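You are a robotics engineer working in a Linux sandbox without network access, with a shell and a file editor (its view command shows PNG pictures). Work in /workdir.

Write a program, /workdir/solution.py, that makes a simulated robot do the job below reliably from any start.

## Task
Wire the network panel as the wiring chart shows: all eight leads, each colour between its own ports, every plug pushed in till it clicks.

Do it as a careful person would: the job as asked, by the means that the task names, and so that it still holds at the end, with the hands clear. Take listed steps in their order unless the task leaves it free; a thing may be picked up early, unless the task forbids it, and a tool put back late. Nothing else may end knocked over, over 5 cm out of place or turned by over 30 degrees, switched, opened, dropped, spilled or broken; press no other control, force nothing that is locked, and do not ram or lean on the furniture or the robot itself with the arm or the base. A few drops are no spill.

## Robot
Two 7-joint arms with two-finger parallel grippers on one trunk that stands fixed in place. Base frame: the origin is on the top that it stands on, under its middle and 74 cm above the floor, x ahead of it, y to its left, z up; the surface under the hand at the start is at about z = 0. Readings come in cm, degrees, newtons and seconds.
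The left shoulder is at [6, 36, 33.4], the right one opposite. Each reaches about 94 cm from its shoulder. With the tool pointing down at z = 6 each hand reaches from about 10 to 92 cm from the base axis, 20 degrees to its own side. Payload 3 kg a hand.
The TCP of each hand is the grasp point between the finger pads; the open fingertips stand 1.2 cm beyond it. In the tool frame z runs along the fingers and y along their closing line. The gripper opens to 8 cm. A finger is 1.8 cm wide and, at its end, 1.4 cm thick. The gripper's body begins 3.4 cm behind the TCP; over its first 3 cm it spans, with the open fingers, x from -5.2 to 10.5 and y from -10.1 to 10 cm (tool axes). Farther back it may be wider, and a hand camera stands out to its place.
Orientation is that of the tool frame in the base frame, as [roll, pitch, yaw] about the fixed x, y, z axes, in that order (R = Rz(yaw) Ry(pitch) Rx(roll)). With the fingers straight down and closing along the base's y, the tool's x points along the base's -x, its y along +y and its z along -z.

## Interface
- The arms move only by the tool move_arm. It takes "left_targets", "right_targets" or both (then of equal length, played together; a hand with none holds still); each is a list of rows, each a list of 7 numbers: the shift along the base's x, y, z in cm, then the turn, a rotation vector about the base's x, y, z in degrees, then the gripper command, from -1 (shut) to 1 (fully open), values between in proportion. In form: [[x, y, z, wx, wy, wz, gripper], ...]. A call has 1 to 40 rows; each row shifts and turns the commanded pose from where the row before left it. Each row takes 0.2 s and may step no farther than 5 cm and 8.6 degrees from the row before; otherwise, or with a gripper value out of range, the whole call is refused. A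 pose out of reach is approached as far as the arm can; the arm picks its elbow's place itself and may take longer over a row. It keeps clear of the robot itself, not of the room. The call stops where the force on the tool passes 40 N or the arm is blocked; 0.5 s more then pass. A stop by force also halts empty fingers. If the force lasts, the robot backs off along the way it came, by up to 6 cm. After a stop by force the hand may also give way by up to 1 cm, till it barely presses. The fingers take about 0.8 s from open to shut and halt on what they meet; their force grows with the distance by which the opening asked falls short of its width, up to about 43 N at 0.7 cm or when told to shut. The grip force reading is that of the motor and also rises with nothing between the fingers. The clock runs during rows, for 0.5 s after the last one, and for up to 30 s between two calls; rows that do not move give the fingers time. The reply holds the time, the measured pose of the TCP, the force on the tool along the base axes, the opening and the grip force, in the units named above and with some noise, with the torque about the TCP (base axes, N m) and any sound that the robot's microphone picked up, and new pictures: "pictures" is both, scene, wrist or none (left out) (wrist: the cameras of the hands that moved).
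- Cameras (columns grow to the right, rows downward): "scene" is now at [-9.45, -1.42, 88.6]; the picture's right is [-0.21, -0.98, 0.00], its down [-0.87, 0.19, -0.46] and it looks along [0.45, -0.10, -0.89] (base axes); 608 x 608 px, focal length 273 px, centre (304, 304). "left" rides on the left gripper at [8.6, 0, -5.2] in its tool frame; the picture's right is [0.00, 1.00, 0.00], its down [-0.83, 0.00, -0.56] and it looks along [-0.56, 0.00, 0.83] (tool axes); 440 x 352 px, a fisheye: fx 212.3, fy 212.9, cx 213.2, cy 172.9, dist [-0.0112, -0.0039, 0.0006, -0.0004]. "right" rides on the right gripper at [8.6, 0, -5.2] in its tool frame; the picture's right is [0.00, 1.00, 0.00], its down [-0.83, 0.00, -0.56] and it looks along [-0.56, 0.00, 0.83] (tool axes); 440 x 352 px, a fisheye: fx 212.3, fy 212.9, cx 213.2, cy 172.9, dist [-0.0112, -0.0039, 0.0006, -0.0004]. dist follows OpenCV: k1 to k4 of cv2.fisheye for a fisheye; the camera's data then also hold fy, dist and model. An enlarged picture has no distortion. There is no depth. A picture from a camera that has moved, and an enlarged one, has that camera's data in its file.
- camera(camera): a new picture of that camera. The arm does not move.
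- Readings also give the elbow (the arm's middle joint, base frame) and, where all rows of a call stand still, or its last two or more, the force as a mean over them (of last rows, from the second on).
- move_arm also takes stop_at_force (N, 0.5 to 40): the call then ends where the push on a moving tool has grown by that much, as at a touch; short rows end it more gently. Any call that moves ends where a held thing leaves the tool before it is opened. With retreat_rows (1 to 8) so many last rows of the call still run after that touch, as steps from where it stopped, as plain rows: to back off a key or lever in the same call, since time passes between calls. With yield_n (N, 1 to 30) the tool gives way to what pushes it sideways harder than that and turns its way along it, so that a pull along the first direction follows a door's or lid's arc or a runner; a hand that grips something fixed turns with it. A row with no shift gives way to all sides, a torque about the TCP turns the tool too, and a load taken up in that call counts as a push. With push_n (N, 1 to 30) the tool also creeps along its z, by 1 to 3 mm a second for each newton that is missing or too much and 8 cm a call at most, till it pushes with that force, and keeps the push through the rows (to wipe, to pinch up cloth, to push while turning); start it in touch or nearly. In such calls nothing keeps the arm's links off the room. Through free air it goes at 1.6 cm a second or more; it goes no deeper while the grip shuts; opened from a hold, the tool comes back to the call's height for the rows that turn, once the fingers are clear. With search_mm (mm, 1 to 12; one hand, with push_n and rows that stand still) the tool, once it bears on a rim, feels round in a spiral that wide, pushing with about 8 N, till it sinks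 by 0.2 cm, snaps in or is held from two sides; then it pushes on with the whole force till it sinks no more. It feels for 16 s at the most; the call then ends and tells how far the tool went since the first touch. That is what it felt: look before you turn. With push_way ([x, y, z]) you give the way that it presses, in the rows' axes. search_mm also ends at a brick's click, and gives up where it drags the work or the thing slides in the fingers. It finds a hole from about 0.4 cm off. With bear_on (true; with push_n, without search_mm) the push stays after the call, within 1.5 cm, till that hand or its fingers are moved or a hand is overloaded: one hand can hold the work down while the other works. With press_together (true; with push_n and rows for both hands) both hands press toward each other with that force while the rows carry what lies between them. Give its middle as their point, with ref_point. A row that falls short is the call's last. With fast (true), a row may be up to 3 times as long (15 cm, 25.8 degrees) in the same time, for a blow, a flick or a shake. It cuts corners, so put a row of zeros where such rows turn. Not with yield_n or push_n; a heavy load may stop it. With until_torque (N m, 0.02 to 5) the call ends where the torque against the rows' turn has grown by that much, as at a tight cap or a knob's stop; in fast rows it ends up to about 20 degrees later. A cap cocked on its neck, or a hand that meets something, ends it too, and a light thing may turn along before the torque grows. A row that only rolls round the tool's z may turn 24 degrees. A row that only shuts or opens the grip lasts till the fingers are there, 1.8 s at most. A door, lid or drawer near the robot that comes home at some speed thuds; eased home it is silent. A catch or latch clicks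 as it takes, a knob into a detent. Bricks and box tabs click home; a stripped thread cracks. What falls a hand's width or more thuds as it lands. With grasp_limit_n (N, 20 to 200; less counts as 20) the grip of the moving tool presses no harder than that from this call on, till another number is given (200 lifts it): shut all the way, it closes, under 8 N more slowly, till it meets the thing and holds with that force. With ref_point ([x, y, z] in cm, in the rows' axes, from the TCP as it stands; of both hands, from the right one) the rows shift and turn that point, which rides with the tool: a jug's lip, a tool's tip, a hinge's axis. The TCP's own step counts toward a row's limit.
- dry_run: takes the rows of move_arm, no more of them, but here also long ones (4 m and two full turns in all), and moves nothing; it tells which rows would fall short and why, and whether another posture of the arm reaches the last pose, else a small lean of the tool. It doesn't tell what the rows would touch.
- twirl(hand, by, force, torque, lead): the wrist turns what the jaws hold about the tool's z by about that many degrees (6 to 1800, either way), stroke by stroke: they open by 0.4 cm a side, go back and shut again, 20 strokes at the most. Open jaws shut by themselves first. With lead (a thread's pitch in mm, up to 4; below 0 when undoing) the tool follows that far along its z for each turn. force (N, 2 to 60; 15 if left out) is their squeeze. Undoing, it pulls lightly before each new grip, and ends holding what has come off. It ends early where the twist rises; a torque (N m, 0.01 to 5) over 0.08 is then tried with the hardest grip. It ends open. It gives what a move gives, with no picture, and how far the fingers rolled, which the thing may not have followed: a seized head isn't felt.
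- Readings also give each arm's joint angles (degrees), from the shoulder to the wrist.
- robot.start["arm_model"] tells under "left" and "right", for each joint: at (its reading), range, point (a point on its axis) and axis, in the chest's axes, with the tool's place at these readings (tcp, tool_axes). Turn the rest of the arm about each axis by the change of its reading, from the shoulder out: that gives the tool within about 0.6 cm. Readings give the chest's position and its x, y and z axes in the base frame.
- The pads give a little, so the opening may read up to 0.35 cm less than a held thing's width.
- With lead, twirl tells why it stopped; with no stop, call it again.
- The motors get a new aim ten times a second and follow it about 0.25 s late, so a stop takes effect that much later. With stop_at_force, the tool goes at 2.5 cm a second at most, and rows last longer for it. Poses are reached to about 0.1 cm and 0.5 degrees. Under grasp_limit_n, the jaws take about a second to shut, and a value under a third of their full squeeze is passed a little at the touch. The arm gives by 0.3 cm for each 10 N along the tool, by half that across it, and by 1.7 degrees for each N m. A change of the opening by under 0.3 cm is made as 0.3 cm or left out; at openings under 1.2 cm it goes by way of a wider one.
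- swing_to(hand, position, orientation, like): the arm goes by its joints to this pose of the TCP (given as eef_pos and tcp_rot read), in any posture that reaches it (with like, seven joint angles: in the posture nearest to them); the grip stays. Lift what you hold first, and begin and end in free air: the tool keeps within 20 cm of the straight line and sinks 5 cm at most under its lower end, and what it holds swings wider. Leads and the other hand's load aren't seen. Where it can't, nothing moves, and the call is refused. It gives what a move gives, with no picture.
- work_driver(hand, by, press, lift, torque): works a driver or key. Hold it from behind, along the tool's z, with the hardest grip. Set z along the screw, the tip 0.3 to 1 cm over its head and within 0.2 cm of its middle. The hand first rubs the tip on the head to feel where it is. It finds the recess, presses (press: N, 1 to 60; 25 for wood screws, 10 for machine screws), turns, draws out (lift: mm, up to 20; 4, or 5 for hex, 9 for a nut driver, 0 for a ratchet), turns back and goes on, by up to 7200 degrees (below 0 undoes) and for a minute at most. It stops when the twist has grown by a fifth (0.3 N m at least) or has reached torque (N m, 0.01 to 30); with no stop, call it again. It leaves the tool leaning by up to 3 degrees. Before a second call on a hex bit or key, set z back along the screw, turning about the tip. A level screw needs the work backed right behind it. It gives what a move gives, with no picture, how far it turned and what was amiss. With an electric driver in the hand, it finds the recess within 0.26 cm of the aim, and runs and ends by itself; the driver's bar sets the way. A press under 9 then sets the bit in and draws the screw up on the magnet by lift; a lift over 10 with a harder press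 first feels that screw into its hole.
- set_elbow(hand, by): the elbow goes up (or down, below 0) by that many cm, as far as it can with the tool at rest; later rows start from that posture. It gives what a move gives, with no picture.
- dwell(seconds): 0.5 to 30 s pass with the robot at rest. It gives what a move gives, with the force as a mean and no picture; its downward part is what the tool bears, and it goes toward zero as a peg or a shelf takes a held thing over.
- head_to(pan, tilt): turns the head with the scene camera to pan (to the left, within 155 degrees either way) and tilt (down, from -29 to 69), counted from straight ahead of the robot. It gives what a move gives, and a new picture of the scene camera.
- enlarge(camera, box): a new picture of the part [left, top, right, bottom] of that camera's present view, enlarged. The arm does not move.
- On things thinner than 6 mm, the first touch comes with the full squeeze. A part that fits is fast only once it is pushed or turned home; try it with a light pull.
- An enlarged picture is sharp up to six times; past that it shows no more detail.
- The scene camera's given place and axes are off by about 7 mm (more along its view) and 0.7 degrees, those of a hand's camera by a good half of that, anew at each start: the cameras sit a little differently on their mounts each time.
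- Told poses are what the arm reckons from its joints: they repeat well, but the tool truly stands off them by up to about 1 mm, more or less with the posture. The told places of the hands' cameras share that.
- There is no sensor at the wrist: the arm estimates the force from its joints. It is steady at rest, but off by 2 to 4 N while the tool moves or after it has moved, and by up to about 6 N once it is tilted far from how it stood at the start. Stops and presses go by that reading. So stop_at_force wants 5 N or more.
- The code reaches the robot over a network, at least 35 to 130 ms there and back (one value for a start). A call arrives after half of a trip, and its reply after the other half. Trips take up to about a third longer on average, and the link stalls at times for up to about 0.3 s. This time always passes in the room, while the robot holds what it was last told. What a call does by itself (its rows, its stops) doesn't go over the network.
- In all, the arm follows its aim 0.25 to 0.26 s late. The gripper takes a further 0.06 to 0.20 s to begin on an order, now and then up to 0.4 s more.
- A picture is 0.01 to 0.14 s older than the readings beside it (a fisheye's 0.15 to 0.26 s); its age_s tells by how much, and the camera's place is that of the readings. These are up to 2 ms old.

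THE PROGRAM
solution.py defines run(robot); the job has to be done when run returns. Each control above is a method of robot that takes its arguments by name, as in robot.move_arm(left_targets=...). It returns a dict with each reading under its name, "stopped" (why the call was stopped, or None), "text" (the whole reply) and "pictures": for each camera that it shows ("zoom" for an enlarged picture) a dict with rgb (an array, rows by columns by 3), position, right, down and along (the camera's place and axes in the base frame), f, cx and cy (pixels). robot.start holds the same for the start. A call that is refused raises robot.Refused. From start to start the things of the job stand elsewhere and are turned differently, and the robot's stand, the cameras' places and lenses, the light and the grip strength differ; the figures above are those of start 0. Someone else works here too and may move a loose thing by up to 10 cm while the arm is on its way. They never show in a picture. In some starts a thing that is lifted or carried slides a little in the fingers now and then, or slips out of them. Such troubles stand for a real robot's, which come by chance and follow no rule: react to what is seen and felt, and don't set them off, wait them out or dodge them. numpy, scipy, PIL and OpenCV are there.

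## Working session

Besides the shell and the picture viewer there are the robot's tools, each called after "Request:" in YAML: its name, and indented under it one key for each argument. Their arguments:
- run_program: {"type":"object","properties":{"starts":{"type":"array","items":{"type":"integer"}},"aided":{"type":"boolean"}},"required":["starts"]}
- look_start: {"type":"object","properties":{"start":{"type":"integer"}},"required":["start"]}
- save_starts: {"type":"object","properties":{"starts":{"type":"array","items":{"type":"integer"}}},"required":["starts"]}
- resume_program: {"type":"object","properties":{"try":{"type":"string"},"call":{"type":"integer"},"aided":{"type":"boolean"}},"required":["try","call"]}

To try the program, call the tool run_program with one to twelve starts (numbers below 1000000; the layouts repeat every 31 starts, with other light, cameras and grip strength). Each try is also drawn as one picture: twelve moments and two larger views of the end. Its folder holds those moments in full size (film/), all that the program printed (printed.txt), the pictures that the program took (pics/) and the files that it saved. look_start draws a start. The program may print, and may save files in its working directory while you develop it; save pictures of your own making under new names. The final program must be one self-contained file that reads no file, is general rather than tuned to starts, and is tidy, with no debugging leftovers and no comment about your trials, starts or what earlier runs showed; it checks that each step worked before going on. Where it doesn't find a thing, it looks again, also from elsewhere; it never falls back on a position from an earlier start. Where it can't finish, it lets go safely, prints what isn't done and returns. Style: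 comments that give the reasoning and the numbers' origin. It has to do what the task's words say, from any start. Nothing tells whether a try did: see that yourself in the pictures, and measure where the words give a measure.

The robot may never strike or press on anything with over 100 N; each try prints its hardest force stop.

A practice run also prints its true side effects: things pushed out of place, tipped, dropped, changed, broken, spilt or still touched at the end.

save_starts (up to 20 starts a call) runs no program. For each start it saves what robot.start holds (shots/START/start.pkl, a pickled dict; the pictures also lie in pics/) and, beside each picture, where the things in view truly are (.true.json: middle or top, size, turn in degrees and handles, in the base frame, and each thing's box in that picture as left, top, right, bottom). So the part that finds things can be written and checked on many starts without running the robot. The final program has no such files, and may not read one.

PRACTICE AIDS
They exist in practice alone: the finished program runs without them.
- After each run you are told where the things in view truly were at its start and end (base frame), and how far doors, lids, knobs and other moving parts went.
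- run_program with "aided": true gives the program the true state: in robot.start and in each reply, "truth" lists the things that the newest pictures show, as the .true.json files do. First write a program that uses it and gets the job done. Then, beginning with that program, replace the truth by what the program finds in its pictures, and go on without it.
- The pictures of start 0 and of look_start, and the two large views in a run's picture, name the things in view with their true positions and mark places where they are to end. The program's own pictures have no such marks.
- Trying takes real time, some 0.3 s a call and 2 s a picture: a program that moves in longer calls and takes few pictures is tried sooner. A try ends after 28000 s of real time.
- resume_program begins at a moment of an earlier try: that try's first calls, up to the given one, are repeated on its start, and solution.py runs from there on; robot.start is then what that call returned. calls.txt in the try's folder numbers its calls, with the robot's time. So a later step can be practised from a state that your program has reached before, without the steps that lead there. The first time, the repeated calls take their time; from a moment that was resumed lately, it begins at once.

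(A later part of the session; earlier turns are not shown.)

View /workdir/tmp/a.png

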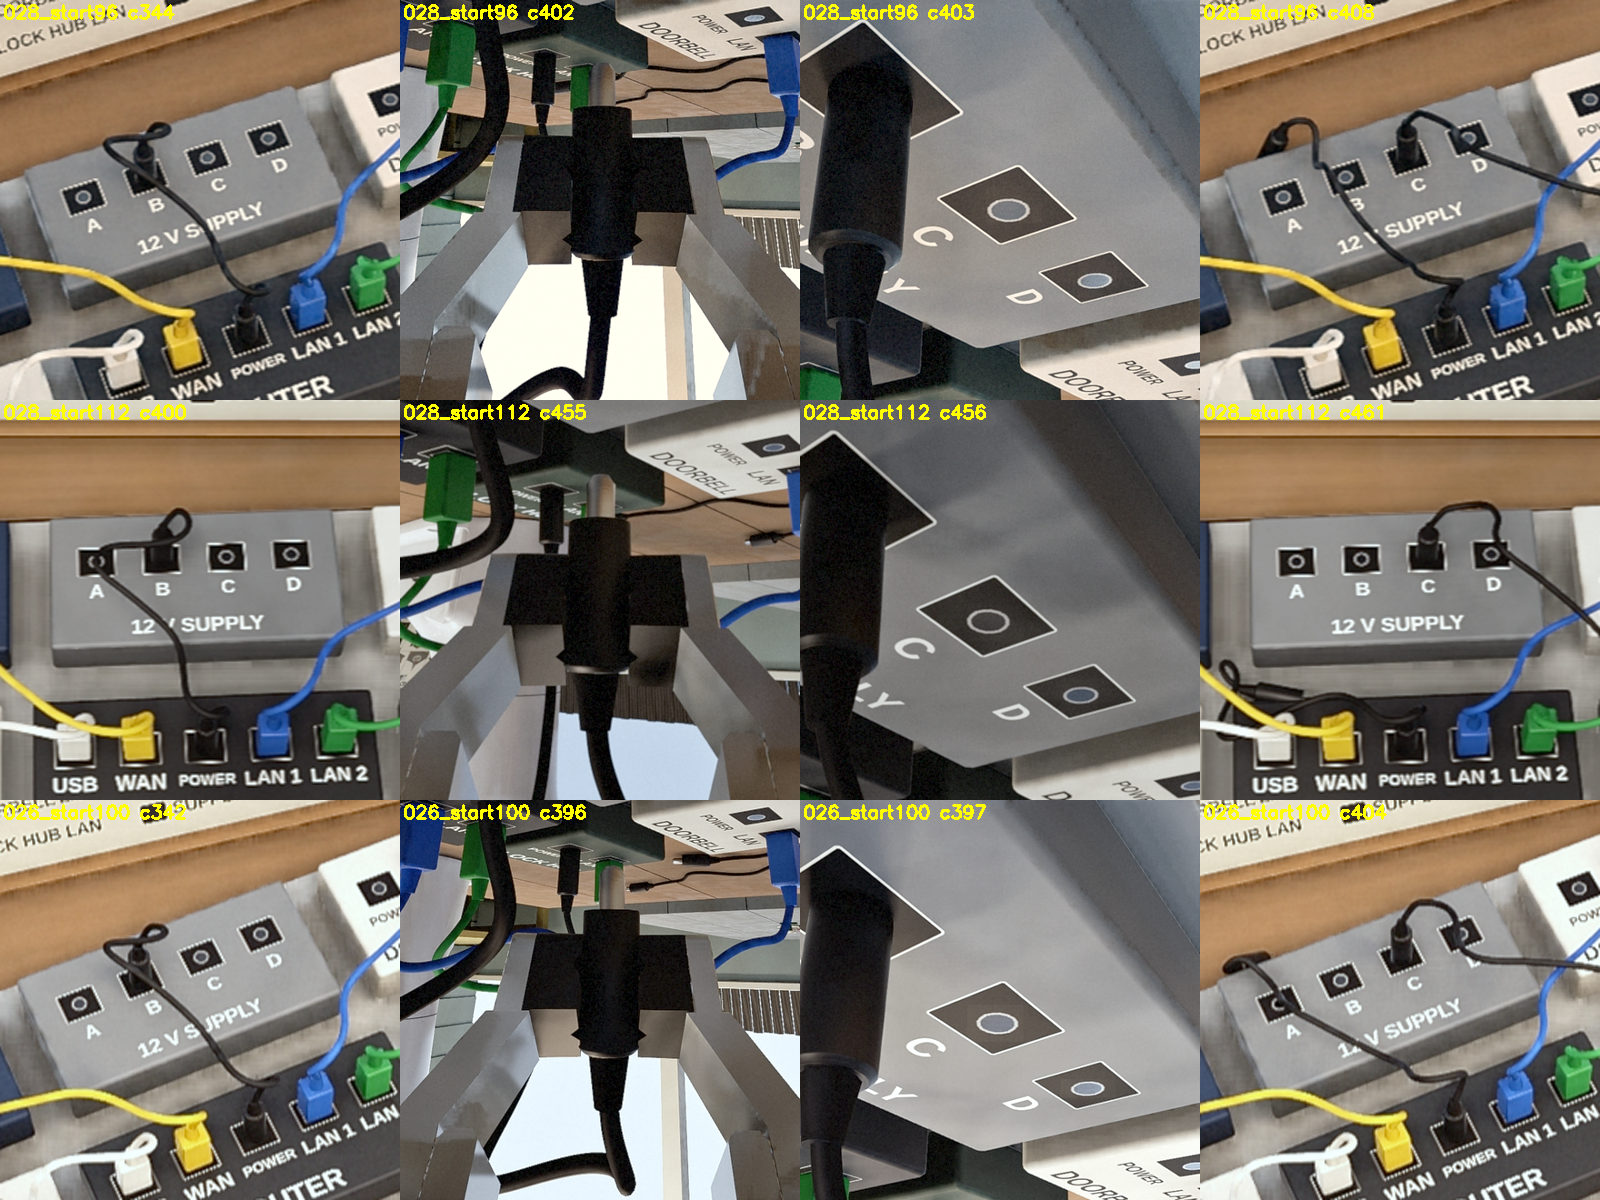

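```bash
cd /workdir && ls src tmp | head -120 && wc -l src/*.py && cat mk && cat src/x7.py
```

```text
src:
a_base.py
b_panel.py
c_plug.py
d_table.py
e_job.py
x0.py
x1.py
x2.py
x3.py
x4.py
x5.py
x6.py
x7.py
x9.py

tmp:
a.png
b.png
ba.py
ba0.pkl
base.py
c.png
dev.py
e012.pkl
geo.py
hangs.pkl
inhand.pkl
kin.py
lg.py
lib.py
log96.pkl
m.py
m0.png
m1.png
mont.py
panels.npy
pf.py
pl.py
res0.pkl
res1.pkl
res_0.7_0.35_1_0.12.pkl
res_0.8_0.3_0.7_0.1.pkl
res_0.8_0.3_1_0.12.pkl
res_0.8_0.45_1_0.08.pkl
res_0.9_0.4_1_0.1.pkl
res_a.pkl
res_b.pkl
res_c.pkl
res_old.pkl
src_v1
src_v2
src_v3
src_v4
src_v5
t1.py
t10.py
t11.py
t12.py
t13.py
t14.py
t15.py
t16.py
t17.py
t18.py
t19.py
t2.py
t20.py
t21.py
t22.py
t23.py
t24.py
t25.py
t26.py
t27.py
t28.py
t29.py
t3.py
t30.py
t31.py
t32.py
t33.py
t34.py
t35.py
t36.py
t37.py
t38.py
t39.py
t4.py
t40.py
t41.py
t42.py
t43.py
t44.py
t5.py
t6.py
t7.py
t8.py
t9.py
takes.pkl
tile.py
tr.py
   274 src/a_base.py
   144 src/b_panel.py
   244 src/c_plug.py
    79 src/d_table.py
   790 src/e_job.py
    36 src/x0.py
    58 src/x1.py
    85 src/x2.py
    22 src/x3.py
    22 src/x4.py
     2 src/x5.py
     8 src/x6.py
    18 src/x7.py
   134 src/x9.py
  1916 total
#!/bin/sh
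cd /workdir
if [ "$1" = final ]; then cat src/[a-w]_*.py > solution.py; else cat src/[a-w]_*.py src/x9.py $@ > solution.py; fi
python -m pyflakes solution.py 2>/dev/null; python -c "import ast;ast.parse(open('solution.py').read())"


def run(robot):
    robot.start['pictures'] = {c: robot.camera(camera=c)['pictures'][c] for c in ('left', 'right', 'scene')}
    j = Wiring(robot); rig = j.rig
    try:
        rig.opening['left'] = 0
        _press(rig, 'left', -UP, 28, 8, yield_n=3); P(rig.sounds)
        tool = rig.pose('left'); c = tool.p + [-2, 1, 3]
        rig.move({'right': [Pose([32, -44, 30], tool_frame(-110, 20)), rig.aimed_at('right', c, 36, tool_frame(-120, 28))]})
        def show(tag):
            rig.look('right', c, 9); P(tag, rig.pose('left').p.round(1), rig.reply['left_ft_force'])
        show('home')
        rig.grip('left', 1.8); show('open')
        j.park(['left']); show('parked')
        rig.look('scene', c, 14)
    except Exception: traceback.print_exc(file=sys.stdout)
    pickle.dump(flat(dict(log=LOG, state={})), open('log.pkl', 'wb'))
```

```bash
cd /workdir && cat src/a_base.py src/b_panel.py
```

```text
"""Wire the network panel."""
import itertools

import cv2
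import numpy as np
from scipy.optimize import least_squares
from scipy.spatial.transform import Rotation

HANDS = ("left", "right")
SIDE = {"left": 1, "right": -1}
OTHER = {"left": "right", "right": "left"}
SHOULDER = {"left": np.array([6, 36, 33.4]), "right": np.array([6, -36, 33.4])}
UP = np.array([0.0, 0.0, 1.0])

# The panel, in its own frame: origin at the router's POWER port, u toward the
# rear, v to the left. All lengths in this file are in cm.
TOP = 3.4  # height of the devices' tops, which the ports are flush with
PORTS = {
    "MODEM LAN": (11.2, 16.5, "lan"), "MODEM POWER": (11.2, 12.7, "power"),
    "SUPPLY A": (11.2, 5.4, "power"), "SUPPLY B": (11.2, 1.8, "power"),
    "SUPPLY C": (11.2, -1.8, "power"), "SUPPLY D": (11.2, -5.4, "power"),
    "DOORBELL POWER": (11.2, -12.7, "power"), "DOORBELL LAN": (11.2, -16.5, "lan"),
    "THERMOSTAT USB": (0, 14.8, "usb"), "ROUTER USB": (0, 6.8, "usb"),
    "ROUTER WAN": (0, 3.4, "lan"), "ROUTER POWER": (0, 0, "power"),
    "ROUTER LAN 1": (0, -3.4, "lan"), "ROUTER LAN 2": (0, -6.8, "lan"),
    "LOCK HUB POWER": (0, -12.9, "power"), "LOCK HUB LAN": (0, -16.7, "lan"),
}
# The devices' tops: u from, u to, v from, v to, brightness (1 is white).
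DEVICES = [(6.0, 14.1, 10.3, 18.9, 0.15), (6.0, 14.1, -7.9, 7.9, 0.5), (6.0, 14.1, -18.9, -10.3, 1.0),
           (-5.0, 3.0, 10.7, 18.9, 1.0), (-5.0, 3.0, -8.9, 8.9, 0.15), (-5.0, 3.0, -18.9, -10.7, 0.25)]


# ---------------------------------------------------------------- geometry

def turn(vector):
    """The rotation matrix of a rotation vector in degrees."""
    return cv2.Rodrigues(np.radians(np.asarray(vector, float)))[0]


def turn_between(a, b):
    """The rotation vector in degrees, about the base's axes, that takes frame a to frame b."""
    return np.degrees(Rotation.from_matrix(b @ a.T).as_rotvec())


def about_z(degrees):
    return turn([0, 0, degrees])


def unit(v):
    return v / np.linalg.norm(v)


def wrap(degrees, period=360):
    return (degrees + period / 2) % period - period / 2


def heading_of(v):
    return np.degrees(np.arctan2(v[1], v[0]))


def tool_frame(heading, lean=0.0):
    """Fingers down, the camera on the side of `heading`, the wrist leaning that way by `lean`."""
    return about_z(heading) @ turn([0, lean, 0]) @ np.diag([1.0, -1.0, -1.0])


def camera_side(pose):
    """The level direction in which a hand's camera stands out."""
    return unit(np.cross(UP, pose.R[:, 1]))


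def bearing(hand, point):
    """The heading from a hand's shoulder to a point."""
    return heading_of(point - SHOULDER[hand])


def wrist_turn(hand, pose):
    """How far a hand's camera is turned outward from its arm; the last joint allows -29 to 299 degrees."""
    return wrap(SIDE[hand] * (heading_of(camera_side(pose)) - bearing(hand, pose.p)) - 135) + 135


class Pose:
    """A rigid frame: origin p, axes in the columns of R."""

    def __init__(self, p, R):
        self.p, self.R = np.array(p, float), np.array(R, float)

    def __matmul__(self, other):
        return Pose(self.p + self.R @ other.p, self.R @ other.R)

    def inverse(self):
        return Pose(-self.R.T @ self.p, self.R.T)

    def outward(self, points):
        return np.asarray(points, float) @ self.R.T + self.p

    def inward(self, points):
        return (np.asarray(points, float) - self.p) @ self.R

    def shifted(self, by):
        return Pose(self.p + by, self.R)

    def nudged(self, x):
        """Shifted by x[:3] and turned by x[3:] (degrees), both in its own axes."""
        return self @ Pose(x[:3], turn(x[3:6]))


class View:
    """An undistorted picture and the camera that took it."""

    def __init__(self, picture, gains=1.0):
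        self.rgb = np.uint8(np.minimum(picture["rgb"] * gains + 0.5, 255))
        self.f, self.centre = picture["f"], np.array([picture["cx"], picture["cy"]], float)
        self.camera = self.told = camera_of(picture)

    def project(self, points):
        q = self.camera.inward(points)
        return self.centre + self.f * q[..., :2] / np.maximum(q[..., 2:], 1e-3)

    def ray(self, pixel):
        return unit(self.camera.R @ np.append((pixel - self.centre) / self.f, 1.0))

    def holds(self, pixels, margin=0):
        return ((pixels >= margin) & (pixels <= np.array(self.rgb.shape[1::-1]) - 1 - margin)).all(-1)

    def sample(self, image, points):
        uv = self.project(points).astype(np.float32)
        return cv2.remap(image, uv[..., 0], uv[..., 1], cv2.INTER_LINEAR, borderMode=cv2.BORDER_CONSTANT)


def camera_of(picture):
    axes = np.column_stack([picture["right"], picture["down"], picture["along"]])
    return Pose(picture["position"], Rotation.from_matrix(axes).as_matrix())


def level_grid(frame, u_range, v_range, per_cm):
    """Points on a frame's u-v plane, laid out as the pixels of a picture (rows: u, columns: v)."""
    u, v = (np.arange(round(a * per_cm), round(b * per_cm) + 1) / per_cm for a, b in (u_range, v_range))
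    u, v = np.meshgrid(u, v, indexing="ij")
    return frame.outward(np.dstack([u, v, 0 * u]))


# ---------------------------------------------------------------- the robot

def eased(rows):
    """The rows with each shift spread over a second: a hanging lead's period, so that it is not set swinging."""
    out = np.pad(np.array(rows), ((2, 2), (0, 0)))
    out[:, :3] = np.column_stack([np.convolve(shifts, np.ones(5) / 5) for shifts in np.array(rows).T[:3]])
    out[:, 6] = rows[0][6]
    return out.tolist()


class Rig:
    """The robot, with absolute poses and calibrated hand cameras."""

    def __init__(self, robot):
        self.robot, self.reply = robot, robot.start
        pictures = robot.start["pictures"]
        self.lens = {name: pictures[name] for name in HANDS + ("scene",)}
        self.mount = {h: self.pose(h).inverse() @ camera_of(pictures[h]) for h in HANDS}
        self.camera_error = {name: np.zeros(6) for name in self.lens}
        self.gains = {name: np.ones(3) for name in self.lens}  # of red, green and blue, to undo the colour cast
        self.opening = {h: 8 for h in HANDS}  # as last commanded
        self.aim = {h: self.pose(h) for h in HANDS}  # likewise: rows count from there, not from the reading
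        self.sounds = []

    def pose(self, hand):
        angles = self.reply[hand + "_tcp_rot"]
        return Pose(self.reply[hand + "_eef_pos"], Rotation.from_euler("xyz", angles, degrees=True).as_matrix())

    def width(self, hand):
        return self.reply[hand + "_opening"]

    def call(self, control, **arguments):
        reply = getattr(self.robot, control)(**arguments)
        self.reply = {**self.reply, **reply}
        self.sounds += [line for line in reply["text"].splitlines() if line.startswith("heard")]
        return reply

    def rows(self, paths, step=4.5, turn_step=8.0):
        """Rows of move_arm that lead the hands through their lists of poses, in step with each other."""
        rows = {h: [] for h in paths}
        at = dict(self.aim)
        for k in range(max(map(len, paths.values()))):
            goals = [path[min(k, len(path) - 1)] for path in paths.values()]
            legs = {h: np.append(g.p - at[h].p, turn_between(at[h].R, g.R)) for h, g in zip(paths, goals)}
            count = 1 + int(max(max(np.linalg.norm(d[:3]) / step, np.linalg.norm(d[3:]) / turn_step)
                                for d in legs.values()))
            for h, goal in zip(paths, goals):
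                rows[h] += [[*map(float, legs[h] / count), self.opening[h] / 4 - 1]] * count
                at[h] = goal
        return rows

    def still(self, hand, count):
        return [[0.0] * 6 + [self.opening[hand] / 4 - 1]] * count

    def move(self, paths, step=4.5, gently=False, **options):
        """Plays the paths; tells whether the hands arrived."""
        rows = {h: (eased(r) if gently else r) + self.still(h, 1) for h, r in self.rows(paths, step).items()}
        for first in range(0, len(next(iter(rows.values()))), 40):
            reply = self.call("move_arm", **{h + "_targets": r[first:first + 40] for h, r in rows.items()}, **options)
            if reply["stopped"] or "out of reach" in reply["text"]:
                self.aim.update({h: self.pose(h) for h in paths})
                return False
        for hand, (*_, goal) in paths.items():
            # A press or a stop leaves the commanded pose up to 1 cm off the measured one, which shows
            # in the next move's miss. A small miss is mostly friction, and is only partly believed.
            now, share = self.pose(hand), 0.3 if self.is_at(hand, goal, 0.25, 1.2) else 1
            self.aim[hand] = Pose(goal.p + share * (now.p - goal.p), turn(share * turn_between(goal.R, now.R)) @ goal.R)
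        return all(self.is_at(h, path[-1], 1.6, 6) for h, path in paths.items())

    def is_at(self, hand, goal, cm=1.2, degrees=4):
        now = self.pose(hand)
        return np.linalg.norm(now.p - goal.p) < cm and np.linalg.norm(turn_between(now.R, goal.R)) < degrees

    def reaches(self, paths):
        rows = self.rows(paths, step=400, turn_step=179)
        return "short" not in self.call("dry_run", **{h + "_targets": r for h, r in rows.items()})["text"]

    def is_contorted(self, hand):
        """The arm picks its own posture, and with use winds up its shoulder or flips its wrist."""
        _, _, shoulder, _, forearm, wrist, _ = self.reply[hand + "_joint angles"]
        return abs(shoulder) > 50 or abs(forearm) > 90 or wrist < 10

    def raise_elbow(self, hand):
        """An elbow that has sunk to one side would wind up the shoulder as the arm stretches."""
        if 25 < abs(self.reply[hand + "_joint angles"][2]) < 100:
            self.call("set_elbow", hand=hand, by=25)

    def swing(self, hand, pose):
        """Goes by the joints to a pose, in the plain posture: the elbow up, between shoulder and hand."""
        like = [-SIDE[hand] * bearing(hand, pose.p), 0, 0, 120, 0, 60, np.clip(wrist_turn(hand, pose) - 180, -205, 115)]
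        angles = Rotation.from_matrix(pose.R).as_euler("xyz", degrees=True)
        try:
            self.call("swing_to", hand=hand, position=pose.p.tolist(), orientation=angles.tolist(), like=[*map(float, like)])
        except self.robot.Refused:
            return
        self.aim[hand] = self.pose(hand)

    def grip(self, hand, opening):
        self.opening[hand] = min(opening, 8)
        self.call("move_arm", **{hand + "_targets": self.still(hand, 3)})
        return self.width(hand)

    def press(self, hand, way, force, rows, **options):
        self.call("move_arm", **{hand + "_targets": self.still(hand, rows)},
                  push_n=force, push_way=[float(c) for c in way], **options)
        self.aim[hand] = self.pose(hand)

    def look(self, name, point, radius):
        """An enlarged picture of the ball of that radius around a point."""
        lens = self.lens[name]
        camera = camera_of(lens) if name == "scene" else self.pose(name) @ self.mount[name]
        q = camera.nudged(self.camera_error[name]).inward(point)
        if name == "scene":
            offset, half = q[:2] / q[2], radius / q[2]
        else:  # a fisheye's picture is proportional to the angle off its axis
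            off_axis = max(np.hypot(q[0], q[1]), 1e-6)
            offset = q[:2] / off_axis * np.arctan2(off_axis, q[2])
            half = np.arctan(radius / np.linalg.norm(q))
        size = np.array(lens["rgb"].shape[1::-1])
        half = min(half * lens["f"], size.min() / 2)
        middle = np.clip([lens["cx"], lens["cy"]] + offset * lens["f"], half, size - half)
        box = [int(round(c)) for c in (*(middle - half), *(middle + half))]
        view = View(self.call("enlarge", camera=name, box=box)["pictures"]["zoom"], self.gains[name])
        view.camera = view.told.nudged(self.camera_error[name])
        return view

    def heard(self, sound):
        """How often the microphone has picked up that sound."""
        return sum(line.count(sound) for line in self.sounds)

    def aimed_at(self, hand, point, distance, R):
        """The hand's pose, turned as R, that has the point on its camera's axis."""
        return Pose(point - R @ self.mount[hand].outward([0, 0, distance]), R)


# ---------------------------------------------------------------- finding the panel

PORT_PX = 25  # pixels to the cm at which ports are matched


def find_panel(view):
    """The panel's frame, good to about a centimetre, by the pattern of its light and dark devices."""
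    per_cm, middle = 3, np.array([4.5, 0, 0])
    grid = level_grid(Pose([0, 0, TOP], np.eye(3)), (0, 75), (-60, 60), per_cm)
    rgb = view.sample(view.rgb, grid).astype(np.float32)
    # Two channels: log brightness, and redness, which sets the wooden table apart.
    seen = np.dstack([np.log(rgb.mean(2) + 20), 5 * (rgb[..., 0] - rgb[..., 2]) / (rgb.sum(2) + 30)])
    best_score, best = 0.5, None
    for yaw in range(-30, 31):
        u, v, _ = level_grid(Pose(middle, about_z(-yaw)), (-16, 16), (-24, 24), per_cm).transpose(2, 0, 1)
        pattern = np.full(u.shape + (2,), (np.log(112), 1.0), np.float32)
        for u0, u1, v0, v1, brightness in [(-6.5, 14.3, -19.4, 19.4, 0.65)] + DEVICES:
            pattern[(u > u0) & (u < u1) & (v > v0) & (v < v1)] = (np.log(230 * brightness + 20), 0)
        _, score, _, (column, row) = cv2.minMaxLoc(cv2.matchTemplate(seen, pattern, cv2.TM_CCOEFF_NORMED))
        if score > best_score:
            centre = grid[row + 16 * per_cm, column + 24 * per_cm]
            best_score, best = score, Pose(centre - about_z(yaw) @ middle, about_z(yaw))
    return best


def colour_gains(views, panel):
    """Gains for red, green and blue that make the supply's top, which is grey, look grey."""
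    grid = level_grid(panel, (7, 13), (-7, 7), 3)
    pixels = np.vstack([view.sample(view.rgb, grid)[view.holds(view.project(grid), 2)] for view in views])
    if len(pixels) == 0:
        return np.ones(3)
    shares = np.median((pixels + 1.0) / (pixels + 1.0).mean(1, keepdims=True), axis=0)
    return 1 / shares


def port_frame(panel, name):
    return panel @ Pose([*PORTS[name][:2], 0], np.eye(3))


def port_pattern(kind):
    """A port's two bright outlines, and a mask of the dark frame that they bound."""
    u, v, _ = level_grid(Pose(np.zeros(3), np.eye(3)), (-1.2, 1.2), (-1.2, 1.2), PORT_PX).transpose(2, 0, 1)

    def box(along_u, along_v):
        return np.maximum(abs(u) - along_u / 2, abs(v) - along_v / 2)
    outer = box(1.8, 2.1)
    inner = {"lan": box(1.05, 1.4), "usb": box(0.68, 1.45), "power": np.hypot(u, v) - 0.38}[kind]
    lines = np.exp(-(outer / 0.07) ** 2) + np.exp(-(inner / 0.07) ** 2)
    return lines.astype(np.float32), ((outer < 0.06) & (inner > -0.06)).astype(np.float32)


def port_scores(view, panel, name, reach):
    """How well a port's pattern fits at each shift within `reach` of where the panel's frame puts it."""
    frame, span = port_frame(panel, name), (-1.2 - reach, 1.2 + reach)
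    if not view.holds(view.project(level_grid(frame, (-1, 1), (-1, 1), 1))).all():
        return None
    patch = view.sample(cv2.cvtColor(view.rgb, cv2.COLOR_RGB2GRAY), level_grid(frame, span, span, PORT_PX))
    lines, mask = port_pattern(PORTS[name][2])
    scores = cv2.matchTemplate(patch.astype(np.float32), lines, cv2.TM_CCOEFF_NORMED, mask=mask)
    return np.where(abs(scores) <= 1, scores, 0)


def find_port(view, panel, name, reach):
    """The pixel of a port's middle, or None."""
    scores = port_scores(view, panel, name, reach)
    if scores is None:
        return None
    _, best, _, (j, i) = cv2.minMaxLoc(scores)
    if best < 0.55 or not (0 < i < len(scores) - 1 and 0 < j < len(scores) - 1):
        return None

    def summit(a, b, c):
        return 0.5 * (a - c) / (a - 2 * b + c - 1e-9)
    peak = np.array([i + summit(*scores[i - 1:i + 2, j]), j + summit(*scores[i, j - 1:j + 2])])
    return view.project(port_frame(panel, name).outward([*(peak - (len(scores) - 1) / 2) / PORT_PX, 0]))


def recentre(views, panel):
    """Shifts the panel's frame to where all its ports fit at once; the scene camera is off by up to 3 cm."""
    maps = [port_scores(view, panel, name, 4.4) for view in views for name in PORTS]
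    slack = np.ones((PORT_PX, PORT_PX))  # the hand camera is not yet calibrated either
    votes = [cv2.dilate(np.maximum(m - 0.4, 0), slack) for m in maps if m is not None]
    if not votes:
        return panel
    total = cv2.GaussianBlur(sum(votes), (0, 0), PORT_PX / 4)
    j, i = cv2.minMaxLoc(total)[3]
    return panel @ Pose([*(np.array([i, j]) - (len(total) - 1) / 2) / PORT_PX, 0], np.eye(3))


def adjust(views, panel):
    """The camera's error on its mount and the panel's frame that explain the ports in all views.

    Returns them with the number of ports that agree to 0.1 cm. The priors are the
    stated errors of the mount (0.4 cm, 0.4 degrees) against 0.03 cm for a sighting."""
    x, panel = np.zeros(10), recentre(views, panel)

    def apply(x):
        for view in views:
            view.camera = view.told.nudged(x[:6])
        return panel.nudged([*x[6:9], 0, 0, x[9]])

    def misses(x):
        frame = apply(x)
        out = []
        for view, name, pixel in sightings:
            point = port_frame(frame, name).p
            out += list((view.project(point) - pixel) / view.f * np.linalg.norm(point - view.camera.p))
        return np.concatenate([out, x[:6] * 0.03 / 0.4, [x[8] * 0.3], x[[6, 7, 9]] * 0.003])

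    for reach in (1.6, 0.8, 0.4):
        frame = apply(x)
        sightings = [(view, name, find_port(view, frame, name, reach)) for view in views for name in PORTS]
        sightings = [s for s in sightings if s[2] is not None]
        x = least_squares(misses, x, loss="cauchy", f_scale=reach / 4).x
    agreeing = int((np.hypot(*misses(x)[:2 * len(sightings)].reshape(-1, 2).T) < 0.1).sum())
    return x[:6], apply(x), agreeing


def match_square(view, frame, bare_view, bare_frame, half, reach):
    """How well the square about a frame's origin matches its picture on the bare panel, and at which shift."""
    per_cm = 12

    def patch(view, frame, half):
        grey = cv2.GaussianBlur(cv2.cvtColor(view.rgb, cv2.COLOR_RGB2GRAY), (0, 0), 0.8)
        return view.sample(grey, level_grid(frame, (-half, half), (-half, half), per_cm))
    scores = cv2.matchTemplate(patch(view, frame, half + reach), patch(bare_view, bare_frame, half), cv2.TM_CCOEFF_NORMED)
    _, best, _, (j, i) = cv2.minMaxLoc(scores)
    return best, (np.array([i, j]) - (len(scores) - 1) / 2) / per_cm


def refind_panel(view, panel, bare_view, bare_panel):
    """The panel's frame, within 2 cm of the one given, by how its two halves have shifted; or None."""
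    middle, *halves = (Pose([4.5, v, 0], np.eye(3)) for v in (0, 10, -10))
    for reach in (2, 0.5, 0.5):
        scores, (left, right) = zip(*(match_square(view, panel @ half, bare_view, bare_panel @ half, 9.5, reach) for half in halves))
        panel = panel @ middle.nudged([*(left + right) / 2, 0, 0, 0, np.degrees((right[0] - left[0]) / 20)]) @ middle.inverse()
    return panel if min(scores) > 0.65 else None


def emptiness(view, panel, bare_view, bare_panel, name):
    """How much a port looks as it did on the bare panel: 1.0 if empty, or 0.65 with a cord across; mostly under 0.25 if filled."""
    return match_square(view, port_frame(panel, name), bare_view, port_frame(bare_panel, name), 0.7, 0.3)[0]
```

```bash
cd /workdir && cat src/c_plug.py src/d_table.py
```

```text
# ---------------------------------------------------------------- seeing plugs

# A plug's frame: origin in the middle of the body's front face, z toward the tip,
# y between the faces that are gripped. Sizes: the body's (x, y), then the metal tip's (x, y, length).
BODY_LENGTH, BOOT_LENGTH = 2.6, 0.9
PLUGS = {"lan": ((1.3, 1.5), (0.8, 1.17, 1.3)),
         "lan across": ((1.5, 1.3), (1.17, 0.8, 1.3)),  # the same plug, held by its broad faces
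         "usb": ((1.0, 1.6), (0.45, 1.2, 0.9)),
         "power": ((1.2, 1.2), (0.55, 0.55, 0.95))}
KIND = {"white": "usb", "yellow": "lan", "green": "lan", "blue": "lan", "black": "power"}


def plug_parts(kind):
    """The corners of three convex solids: body, boot and tip."""
    def ring(x, y, z, radius):  # a rectangle with rounded corners; a circle where they meet
        a = np.radians(np.arange(7.5, 360, 15))
        c, s = np.cos(a), np.sin(a)
        return np.column_stack([np.sign(c) * (x / 2 - radius) + radius * c,
                                np.sign(s) * (y / 2 - radius) + radius * s, 0 * a + z])

    def section(x, y, z, inset, radius):
        x, y = x - 2 * inset, y - 2 * inset
        return ring(x, y, z, x / 2 if kind == "power" else max(radius - inset, 0.005))
    (x, y), (tip_x, tip_y, tip_z) = PLUGS[kind]
    fillet = [(0, 0.1), (0.03, 0.03), (0.1, 0)]
    body = [section(x, y, z, inset, 0.1) for d, inset in fillet for z in (-d, d - BODY_LENGTH)]
    boot = [ring(0.75, 0.75, -BODY_LENGTH, 0.375), ring(0.5, 0.5, -BODY_LENGTH - BOOT_LENGTH, 0.25)]
    tip = [section(tip_x, tip_y, z, inset, 0) for z, inset in ((0, 0), (tip_z - 0.2, 0), (tip_z, 0.08))]
    return [np.vstack(part) for part in (body, boot, tip)]


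PARTS = {kind: plug_parts(kind) for kind in PLUGS}


def ramp(value, zero_at, one_at):
    return np.clip((value - zero_at) / (one_at - zero_at), 0, 1)


def likeness(rgb, colour):
    """From 0 to 1, how much each pixel looks like a lead of that colour rather than the wooden table."""
    r, g, b = cv2.GaussianBlur(rgb.astype(np.float32), (0, 0), 0.8).transpose(2, 0, 1)
    total = r + g + b + 25
    level = total / np.percentile(total, 65)  # the cameras set their exposure anew for each picture
    if colour == "yellow":
        return ramp((np.minimum(r, g) - b) / total, 0.16, 0.26)
    if colour == "green":
        return ramp((g - np.maximum(r, b)) / total, 0.03, 0.18)
    if colour == "blue":
        return ramp((b - np.maximum(r, g)) / total, 0.05, 0.22)
    if colour == "white":
        return ramp((np.maximum(r, g) - b) / total, 0.17, 0.08) * ramp((b - r) / total, 0.2, 0.1) * ramp(level, 0.6, 0.9)
    # Black plastic shines, so it is told by its lack of colour: wood stays red in the shade.
    redness = (r - b) / (total + 30)
    wood = np.clip(np.percentile(redness, 65), 0.17, 0.3)
    return ramp(redness / wood, 0.65, 0.35) * ramp(level, 1.0, 0.7) * ramp((np.maximum(g, b) - r) / total, 0.15, 0.08)


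def hull_of(view, points):
    """The points' outline in a view: their indices in order, and their pixels."""
    pixels = view.project(points).astype(np.float32)
    order = cv2.convexHull(pixels, returnPoints=False).ravel()
    return order, pixels[order]


def is_inside(polygon, pixels, margin):
    """Which pixels lie in a convex outline (as from hull_of), or within `margin` of it."""
    along = np.roll(polygon, -1, 0) - polygon
    outward = np.column_stack([along[:, 1], -along[:, 0]]) / (np.linalg.norm(along, axis=1)[:, None] + 1e-9)
    return (((pixels[:, None] - polygon) * outward).sum(2) < margin).all(1)


def outline(view, kind, plug):
    """Points on a plug's silhouette (in its frame), their outward normals in the view, and which are the tip's."""
    hulls = [hull_of(view, plug.outward(part)) for part in PARTS[kind]]
    per_cm = view.f / np.linalg.norm(plug.p - view.camera.p)
    points, normals, on_tip = [], [], []
    for index, (part, (order, polygon)) in enumerate(zip(PARTS[kind], hulls)):
        along = np.roll(polygon, -1, 0) - polygon
        lengths = np.linalg.norm(along, axis=1) + 1e-9
        ends = np.cumsum(lengths)
        at = np.arange(0, ends[-1], 0.1 * per_cm)
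        edge = np.searchsorted(ends, at)
        share = (1 - (ends[edge] - at) / lengths[edge])[:, None]
        corners = part[order]
        p = corners[edge] * (1 - share) + np.roll(corners, -1, 0)[edge] * share
        # Body and boot have one colour, and the body hides the tip's root.
        keep = ~is_inside(hulls[1 if index == 0 else 0][1], view.project(plug.outward(p)), 0.08 * per_cm)
        if index == 1:
            keep &= p[:, 2] > 0.05 - BODY_LENGTH - BOOT_LENGTH  # the cord goes on from there
        points.append(p[keep])
        normals.append((np.column_stack([along[:, 1], -along[:, 0]]) / lengths[:, None])[edge][keep])
        on_tip.append(np.full(keep.sum(), index == 2))
    return np.vstack(points), np.vstack(normals), np.concatenate(on_tip)


class Sight:
    """A view, prepared for fitting a plug of one colour."""

    def __init__(self, view, colour, kind):
        self.view, self.kind = view, kind
        # The square root evens out the contrast between dark and bright parts.
        self.tone = np.sqrt(cv2.GaussianBlur(view.rgb.astype(np.float32), (0, 0), 0.85) / 255)
        self.slopes = [cv2.Sobel(self.tone, cv2.CV_32F, *order) / 8 for order in ((1, 0), (0, 1))]
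        self.like = likeness(view.rgb, colour)
        if colour == "black":  # from the side it mirrors the brown table; the dark devices behind it are bluish
            grey, (r, g, b) = self.tone.mean(2), (self.tone ** 2 * 255).transpose(2, 0, 1)
            self.like = ramp(grey / np.percentile(grey, 65), 0.8, 0.5) * ramp((b - r) / (r + g + b + 25), 0.12, 0.04)

    def edginess(self, points, normals):
        """From 0 to 1, how far an edge runs across these normals at each row of points; a faint one counts almost in full."""
        across = np.linalg.norm(sum(self.view.sample(slope, points) * normals[:, k, None] for k, slope in enumerate(self.slopes)), axis=2)
        return (across / (across + 0.015)).mean(1)

    def edges(self, plug, reach):
        """Seeks the plug's edge across its predicted outline, up to `reach` either way.

        Returns the outline's points and normals, the pixels found, their weights, the pixels per cm and which are the tip's."""
        points, normals, on_tip = outline(self.view, self.kind, plug)
        pixels = self.view.project(plug.outward(points))
        per_cm = self.view.f / np.linalg.norm(plug.p - self.view.camera.p)
        stride = max(reach * per_cm / 10, 0.35)
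        steps = np.arange(-16, 17) * stride
        uv = (pixels[:, None] + normals[:, None] * steps[:, None]).astype(np.float32)
        like, tone = (cv2.remap(image, uv[..., 0], uv[..., 1], cv2.INTER_LINEAR, borderMode=cv2.BORDER_REPLICATE)
                      for image in (self.like, self.tone))

        def drop(profile, width):  # the mean of `width` samples inside less that of as many outside
            return sum(profile[:, 5 - k:28 - k] - profile[:, 5 + k:28 + k] for k in range(1, width + 1)) / width
        contrast = np.linalg.norm(drop(tone, 2), axis=2)
        # An edge counts in full where the plug's colour ends at it. The metal tip mirrors
        # its surroundings, so its edges are taken by contrast alone, and only from close by.
        leaving = np.clip(drop(like, 5), 0, 1)
        trust = np.where(on_tip[:, None], 0.3 * (reach < 0.1), leaving + 0.15 * (reach < 0.1))
        strength = contrast * trust * np.exp(-0.5 * (np.arange(-11, 12) / 10) ** 2)
        best, row = strength[:, 1:-1].argmax(1) + 1, np.arange(len(points))
        a, b, c = (contrast[row, best + k] for k in (-1, 0, 1))
        shift = (best - 11 + np.clip(0.5 * (a - c) / np.minimum(a - 2 * b + c, -1e-6), -1, 1)) * stride
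        weights = np.minimum(strength[row, best] / 0.06, 1) * self.view.holds(pixels, 3)
        return points, normals, pixels + normals * shift[:, None], weights, per_cm, on_tip


def fit_plug(sights, guess):
    """Moves a plug's frame till its outline lies on the edges in all views.

    Returns the frame, the share of the outline of body and boot that lies on an edge, how well
    the tip's outline does, and how far the plug seems to have moved between the views."""
    # The unknowns, with how far each may be off: three shifts and three turns in the plug's
    # axes, how much blur has thinned it, and for each view a shift across the line of sight.
    spread = np.array([1, 1, 1, 15, 15, 30, 0.03] + [0.1] * 2 * len(sights))
    x = np.zeros(len(spread))

    def placed(x):
        return [guess.nudged(x).shifted(sight.view.camera.R[:, :2] @ shift) for sight, shift in zip(sights, x[7:].reshape(-1, 2))]

    def misses(x):
        return np.concatenate([((sight.view.project(plug.outward(points)) - pixels) * normals).sum(1) / per_cm - x[6]
                               for sight, plug, (points, normals, pixels, _, per_cm, _) in zip(sights, placed(x), found)])
    for reach in (0.4, 0.25, 0.15, 0.08, 0.05):
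        found = [sight.edges(plug, reach) for sight, plug in zip(sights, placed(x))]
        weights, scale = np.concatenate([f[3] for f in found]), reach / 3
        for _ in range(3):  # Gauss-Newton steps that give less weight to stray edges
            miss = misses(x)
            slopes = np.column_stack([(misses(x + d) - miss) / 0.01 for d in 0.01 * np.eye(len(x))])
            w = weights / (1 + (miss / scale) ** 2) / (3 * scale) ** 2
            x = x - np.linalg.solve(slopes.T * w @ slopes + np.diag(spread ** -2), slopes.T @ (w * miss) + x / spread ** 2)
    body = (weights * np.exp(-(misses(x) / 0.035) ** 2))[~np.concatenate([f[5] for f in found])].mean()
    tips = [sight.edginess(plug.outward(points[None, on_tip]), normals[on_tip])
            for sight, plug, (points, normals, *_, on_tip) in zip(sights, placed(x), found) if on_tip.any()]
    return guess.nudged(x), float(body), float(np.mean(tips or 0)), float(abs(x[7:]).max())


def fit_held(sight, guess):
    """A plug's frame in the fingers, where colour is no help, and how well its outline then lies on edges.

    The pads leave it free only to slide and tilt in their own plane. The camera looks along
    that plane, so one of the shifts shows only in the plug's size and the tilt hardly at all."""
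    points, normals, _ = outline(sight.view, sight.kind, guess)
    points = points * (0.98 if sight.kind == "power" else 0.99)  # the rounded edges mirror what lies behind them

    def best_of(middle, half_sizes, pitches):
        axes = [m + np.arange(-h, h + 1e-6, pitch) for m, h, pitch in zip(middle, half_sizes, pitches)]
        shifts = np.stack(np.meshgrid(*axes), -1).reshape(-1, 3)
        scores = sight.edginess(guess.outward(points + shifts[:, None]), normals)
        return shifts[scores.argmax()], float(scores.max())
    shift, _ = best_of((-0.2, 0, 0), (0.9, 0.15, 1.2), (0.1, 0.03, 0.04))
    shift, quality = best_of(shift, (0.12, 0.02, 0.04), (0.02, 0.01, 0.01))
    return guess.nudged([*shift, 0, 0, 0]), quality


def locate_plugs(sights, middle):
    """The three likeliest frames, but for their twist, of a plug that hangs within 7 cm of `middle`."""
    axes = [np.arange(low, high + 0.01, 0.25) for low, high in ((-7, 7), (-7, 7), (-4, 6))]
    offsets = np.stack(np.meshgrid(*axes, indexing="ij"), -1).reshape(len(axes[0]), -1, 3)
    # A cord with a kink can hold its plug almost level, but mostly it hangs plumb.
    tilts = [(tilt, a) for tilt, pitch in ((0, 360), (18, 60), (36, 30), (56, 30), (76, 30)) for a in range(0, 360, pitch)]
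    plugs = [Pose(middle, about_z(a) @ turn([tilt, 0, 0]) @ about_z(-a) @ tool_frame(0)).nudged([0, 0, BODY_LENGTH / 2, 0, 0, 0])
             for tilt, a in tilts]
    totals, per_cm, half = 0, 12, 36  # the pictures are shrunk to 12 pixels a cm
    for sight in sights:
        view = sight.view
        scale = per_cm * np.linalg.norm(middle - view.camera.p) / view.f
        like = cv2.resize(sight.like, None, fx=scale, fy=scale, interpolation=cv2.INTER_AREA)
        pixels = np.float32((view.project(middle + offsets) + 0.5) * scale - 0.5)
        scores = []
        for plug in plugs:  # all kinds are about as thick as the round one
            outlines = [(hull_of(view, plug.outward(part))[1] - view.project(middle)) * scale for part in PARTS["power"][:2]]
            body, boot = (cv2.fillConvexPoly(np.zeros((2 * half + 1,) * 2, np.float32), np.int32(o + half + 0.5), 1)
                          for o in outlines)
            inside = np.maximum(body, boot)
            around = (cv2.dilate(body, np.ones((15, 15))) - cv2.dilate(body, np.ones((5, 5)))) * (1 - inside)
            match = cv2.filter2D(like, -1, inside / inside.sum() - around / around.sum(), borderType=cv2.BORDER_CONSTANT)
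            scores.append(cv2.remap(np.maximum(match, 0), pixels[..., 0], pixels[..., 1], cv2.INTER_LINEAR))
        totals = totals + np.array(scores) / len(sights)
    totals = totals * (1 - np.array(tilts)[:, :1, None] / 600) * np.exp(-((offsets[..., :2] / 11) ** 2).sum(2))
    best, found = totals.max(0), []
    while len(found) < 3 and best.max() > 0.2:  # a plug scores 0.3 to 0.9
        i, j = np.unravel_index(best.argmax(), best.shape)
        found.append(plugs[totals[:, i, j].argmax()].shifted(offsets[i, j]))
        best[np.linalg.norm(offsets - offsets[i, j], axis=2) < 1.5] = 0
    return found


def trace_cord(sights, plug):
    """Points along the first 9 cm of the cord, from a plug's boot on: the smooth course that most views show."""
    ridges = []
    for sight in sights:  # what has the lead's colour and is too thin to be anything else
        per_cm = sight.view.f / np.linalg.norm(plug.p - sight.view.camera.p)
        disc = cv2.getStructuringElement(cv2.MORPH_ELLIPSE, (int(0.55 * per_cm) * 2 + 1,) * 2)
        thin = sight.like - 0.7 * cv2.morphologyEx(sight.like, cv2.MORPH_OPEN, disc)
        ridges.append(cv2.GaussianBlur(thin, (0, 0), 0.12 * per_cm))
    bends = np.array([(a, b, 0) for a in range(-24, 25, 6) for b in range(-24, 25, 6)])  # degrees in a step of 0.6 cm
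    turns = np.array([turn(bend) for bend in bends])
    boot = plug.nudged([0, 0, -BODY_LENGTH - BOOT_LENGTH, 0, 0, 0])
    courses, axes, totals = boot.p[None, None], boot.R[None], np.zeros(1)
    for _ in range(15):  # each of the best courses so far is tried with each bend; it should lead upward
        turned = axes[:, None] @ turns
        ends = courses[:, -1:] - 0.6 * turned[..., 2]
        seen = np.mean([np.sqrt(sight.view.sample(ridge, ends) + 0.05) for sight, ridge in zip(sights, ridges)], axis=0)
        scores = totals[:, None] + seen - 2e-4 * (bends ** 2).sum(1) - 0.4 * turned[..., 2, 2]
        best = np.unravel_index(np.argsort(-scores.ravel())[:300], scores.shape)
        courses, axes, totals = np.hstack([courses[best[0]], ends[best][:, None]]), turned[best], scores[best]
    return courses[0, 1:]


# ---------------------------------------------------------------- seeing what lies on the table

CORD = 0.45  # a cord's thickness
CHART_HALF_WIDTH, CHART_HEIGHT, CHART_SLOPE = 21.4, 26.5, 60


class Probe:
    """Takes means of a level picture over boxes, each given in cm from every one of the chosen pixels."""

    def __init__(self, image, chosen, per_cm):
        self.image, self.pixels, self.per_cm = image, np.argwhere(chosen)[:30000], per_cm

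    def mean(self, heading, along, across):
        counts = [int(np.clip(abs(b - a) / 0.2, 2, 16)) for a, b in (along, across)]
        u, v = np.meshgrid(*(a + (b - a) * (np.arange(n) + 0.5) / n for (a, b), n in zip((along, across), counts)))
        offsets = np.column_stack([u.ravel(), v.ravel()]) @ about_z(heading)[:2, :2].T * self.per_cm
        rows, columns = (np.float32(self.pixels[:, k, None]) + np.float32(offsets[:, k]) for k in (0, 1))
        return cv2.remap(self.image, columns, rows, cv2.INTER_LINEAR, borderMode=cv2.BORDER_REPLICATE).mean(1)

    def sides(self, heading, along, inner, outer):
        """The means over a box to the left and its twin to the right."""
        return np.array([self.mean(heading, along, (side * inner, side * outer)) for side in (1, -1)])


def find_chart(view, panel):
    """The frame of the chart's foot, by the lower edge and corners of the pale sheet behind the panel; or None."""
    per_cm, half = 4, CHART_HALF_WIDTH
    grid = level_grid(Pose(panel.p * [1, 1, 0], panel.R), (16.5, 45), (-45, 45), per_cm)
    pale = np.log(view.sample(view.rgb, grid)[..., 2].astype(np.float32) + 20)  # paper has over twice the wood's blue
    probe = Probe(pale, np.roll(pale, -2, 0) - np.roll(pale, 2, 0) > 0.2, per_cm)
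    best_score, best = 0.4, None
    for yaw in range(-15, 16) if len(probe.pixels) else ():
        edge = probe.sides(yaw, (0, 0.6), 0, half) - probe.sides(yaw, (-0.6, 0), 0, half)
        corners = probe.sides(yaw, (0, 2), half - 1, half) - probe.sides(yaw, (0, 2), half, half + 1)
        scores = (edge + 0.6 * corners).mean(0)
        if scores.max() > best_score:
            best_score, best = scores.max(), Pose(grid[tuple(probe.pixels[scores.argmax()])], panel.R @ about_z(yaw))
    # A wooden lip hides the foot, which lies 1 cm before the edge that shows.
    return best and best.nudged([-1.0, 0, 0, 0, 0, 0])


def lying_scores(probe, kind, heading):
    """About 1 on a plug lying with its tip toward `heading`; with no kind, on a stretch of cord that runs that way."""
    if kind is None:  # the fingers need the room on both sides
        halves = [probe.mean(heading, part, (-0.15, 0.15)) for part in ((-1.2, 0), (0, 1.2))]
        return np.min(halves, axis=0) - probe.sides(heading, (-1.2, 1.2), 0.5, 2.2).sum(0)
    half, front = PLUGS[kind][0][1] / 2, BODY_LENGTH / 2
    # A cord, however it lies, leaves one of the body's four quarters empty. Boot and cord tell the rear from the tip.
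    body = np.min([probe.sides(heading, part, 0.15, half - 0.05) for part in ((-front, 0), (0, front))], axis=(0, 1))
    beside = probe.sides(heading, (-front - 1.2, front), half + 0.2, half + 0.7).mean(0)
    rear = probe.mean(heading, (-3.2, -front), (-CORD / 2, CORD / 2)) - probe.mean(heading, (front + 0.8, 3.6), (-0.4, 0.4))
    return 0.8 * (body - 1.3 * beside) + 0.2 * rear


def lying_spots(view, colour, kind, grid, allowed):
    """Where on a level grid a plug (or, with no kind, a cord) of that colour lies, best first.

    Each spot is (score, crowding, pose): the second tells how much of the room for the fingers
    on either side is taken by leads, and the pose has its x along the plug toward the tip."""
    per_cm = round(1 / np.linalg.norm(grid[1, 0] - grid[0, 0]))
    like = view.sample(likeness(view.rgb, colour), grid)
    narrow, wide = (cv2.blur(like, (round(cm * per_cm),) * 2) for cm in (0.9 if kind else 0.3, 5))
    chosen = allowed & (narrow > (0.65 if kind else 0.45)) & (wide < 0.55)
    if not chosen.any():
        return []
    probe = Probe(like, chosen, per_cm)
    clutter = Probe(view.sample(np.max([likeness(view.rgb, other) for other in KIND], axis=0), grid), chosen, per_cm)
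    headings = np.arange(-180, 180, 6) if kind else np.arange(-90, 90, 6)
    scores = np.array([lying_scores(probe, kind, heading) for heading in headings])
    best, points, spots = scores.max(0), grid[tuple(probe.pixels.T)], []
    while len(spots) < 24 and best.max() > 0.3:
        i = best.argmax()
        heading = headings[scores[:, i].argmax()]
        crowded = clutter.sides(heading, (-1.3, 1.3), 1.0, 2.4)[:, i].sum()
        spots.append((float(best[i]), float(crowded), Pose(points[i], about_z(heading))))
        best[np.linalg.norm(points - points[i], axis=1) < 2.4] = 0
    return spots
```

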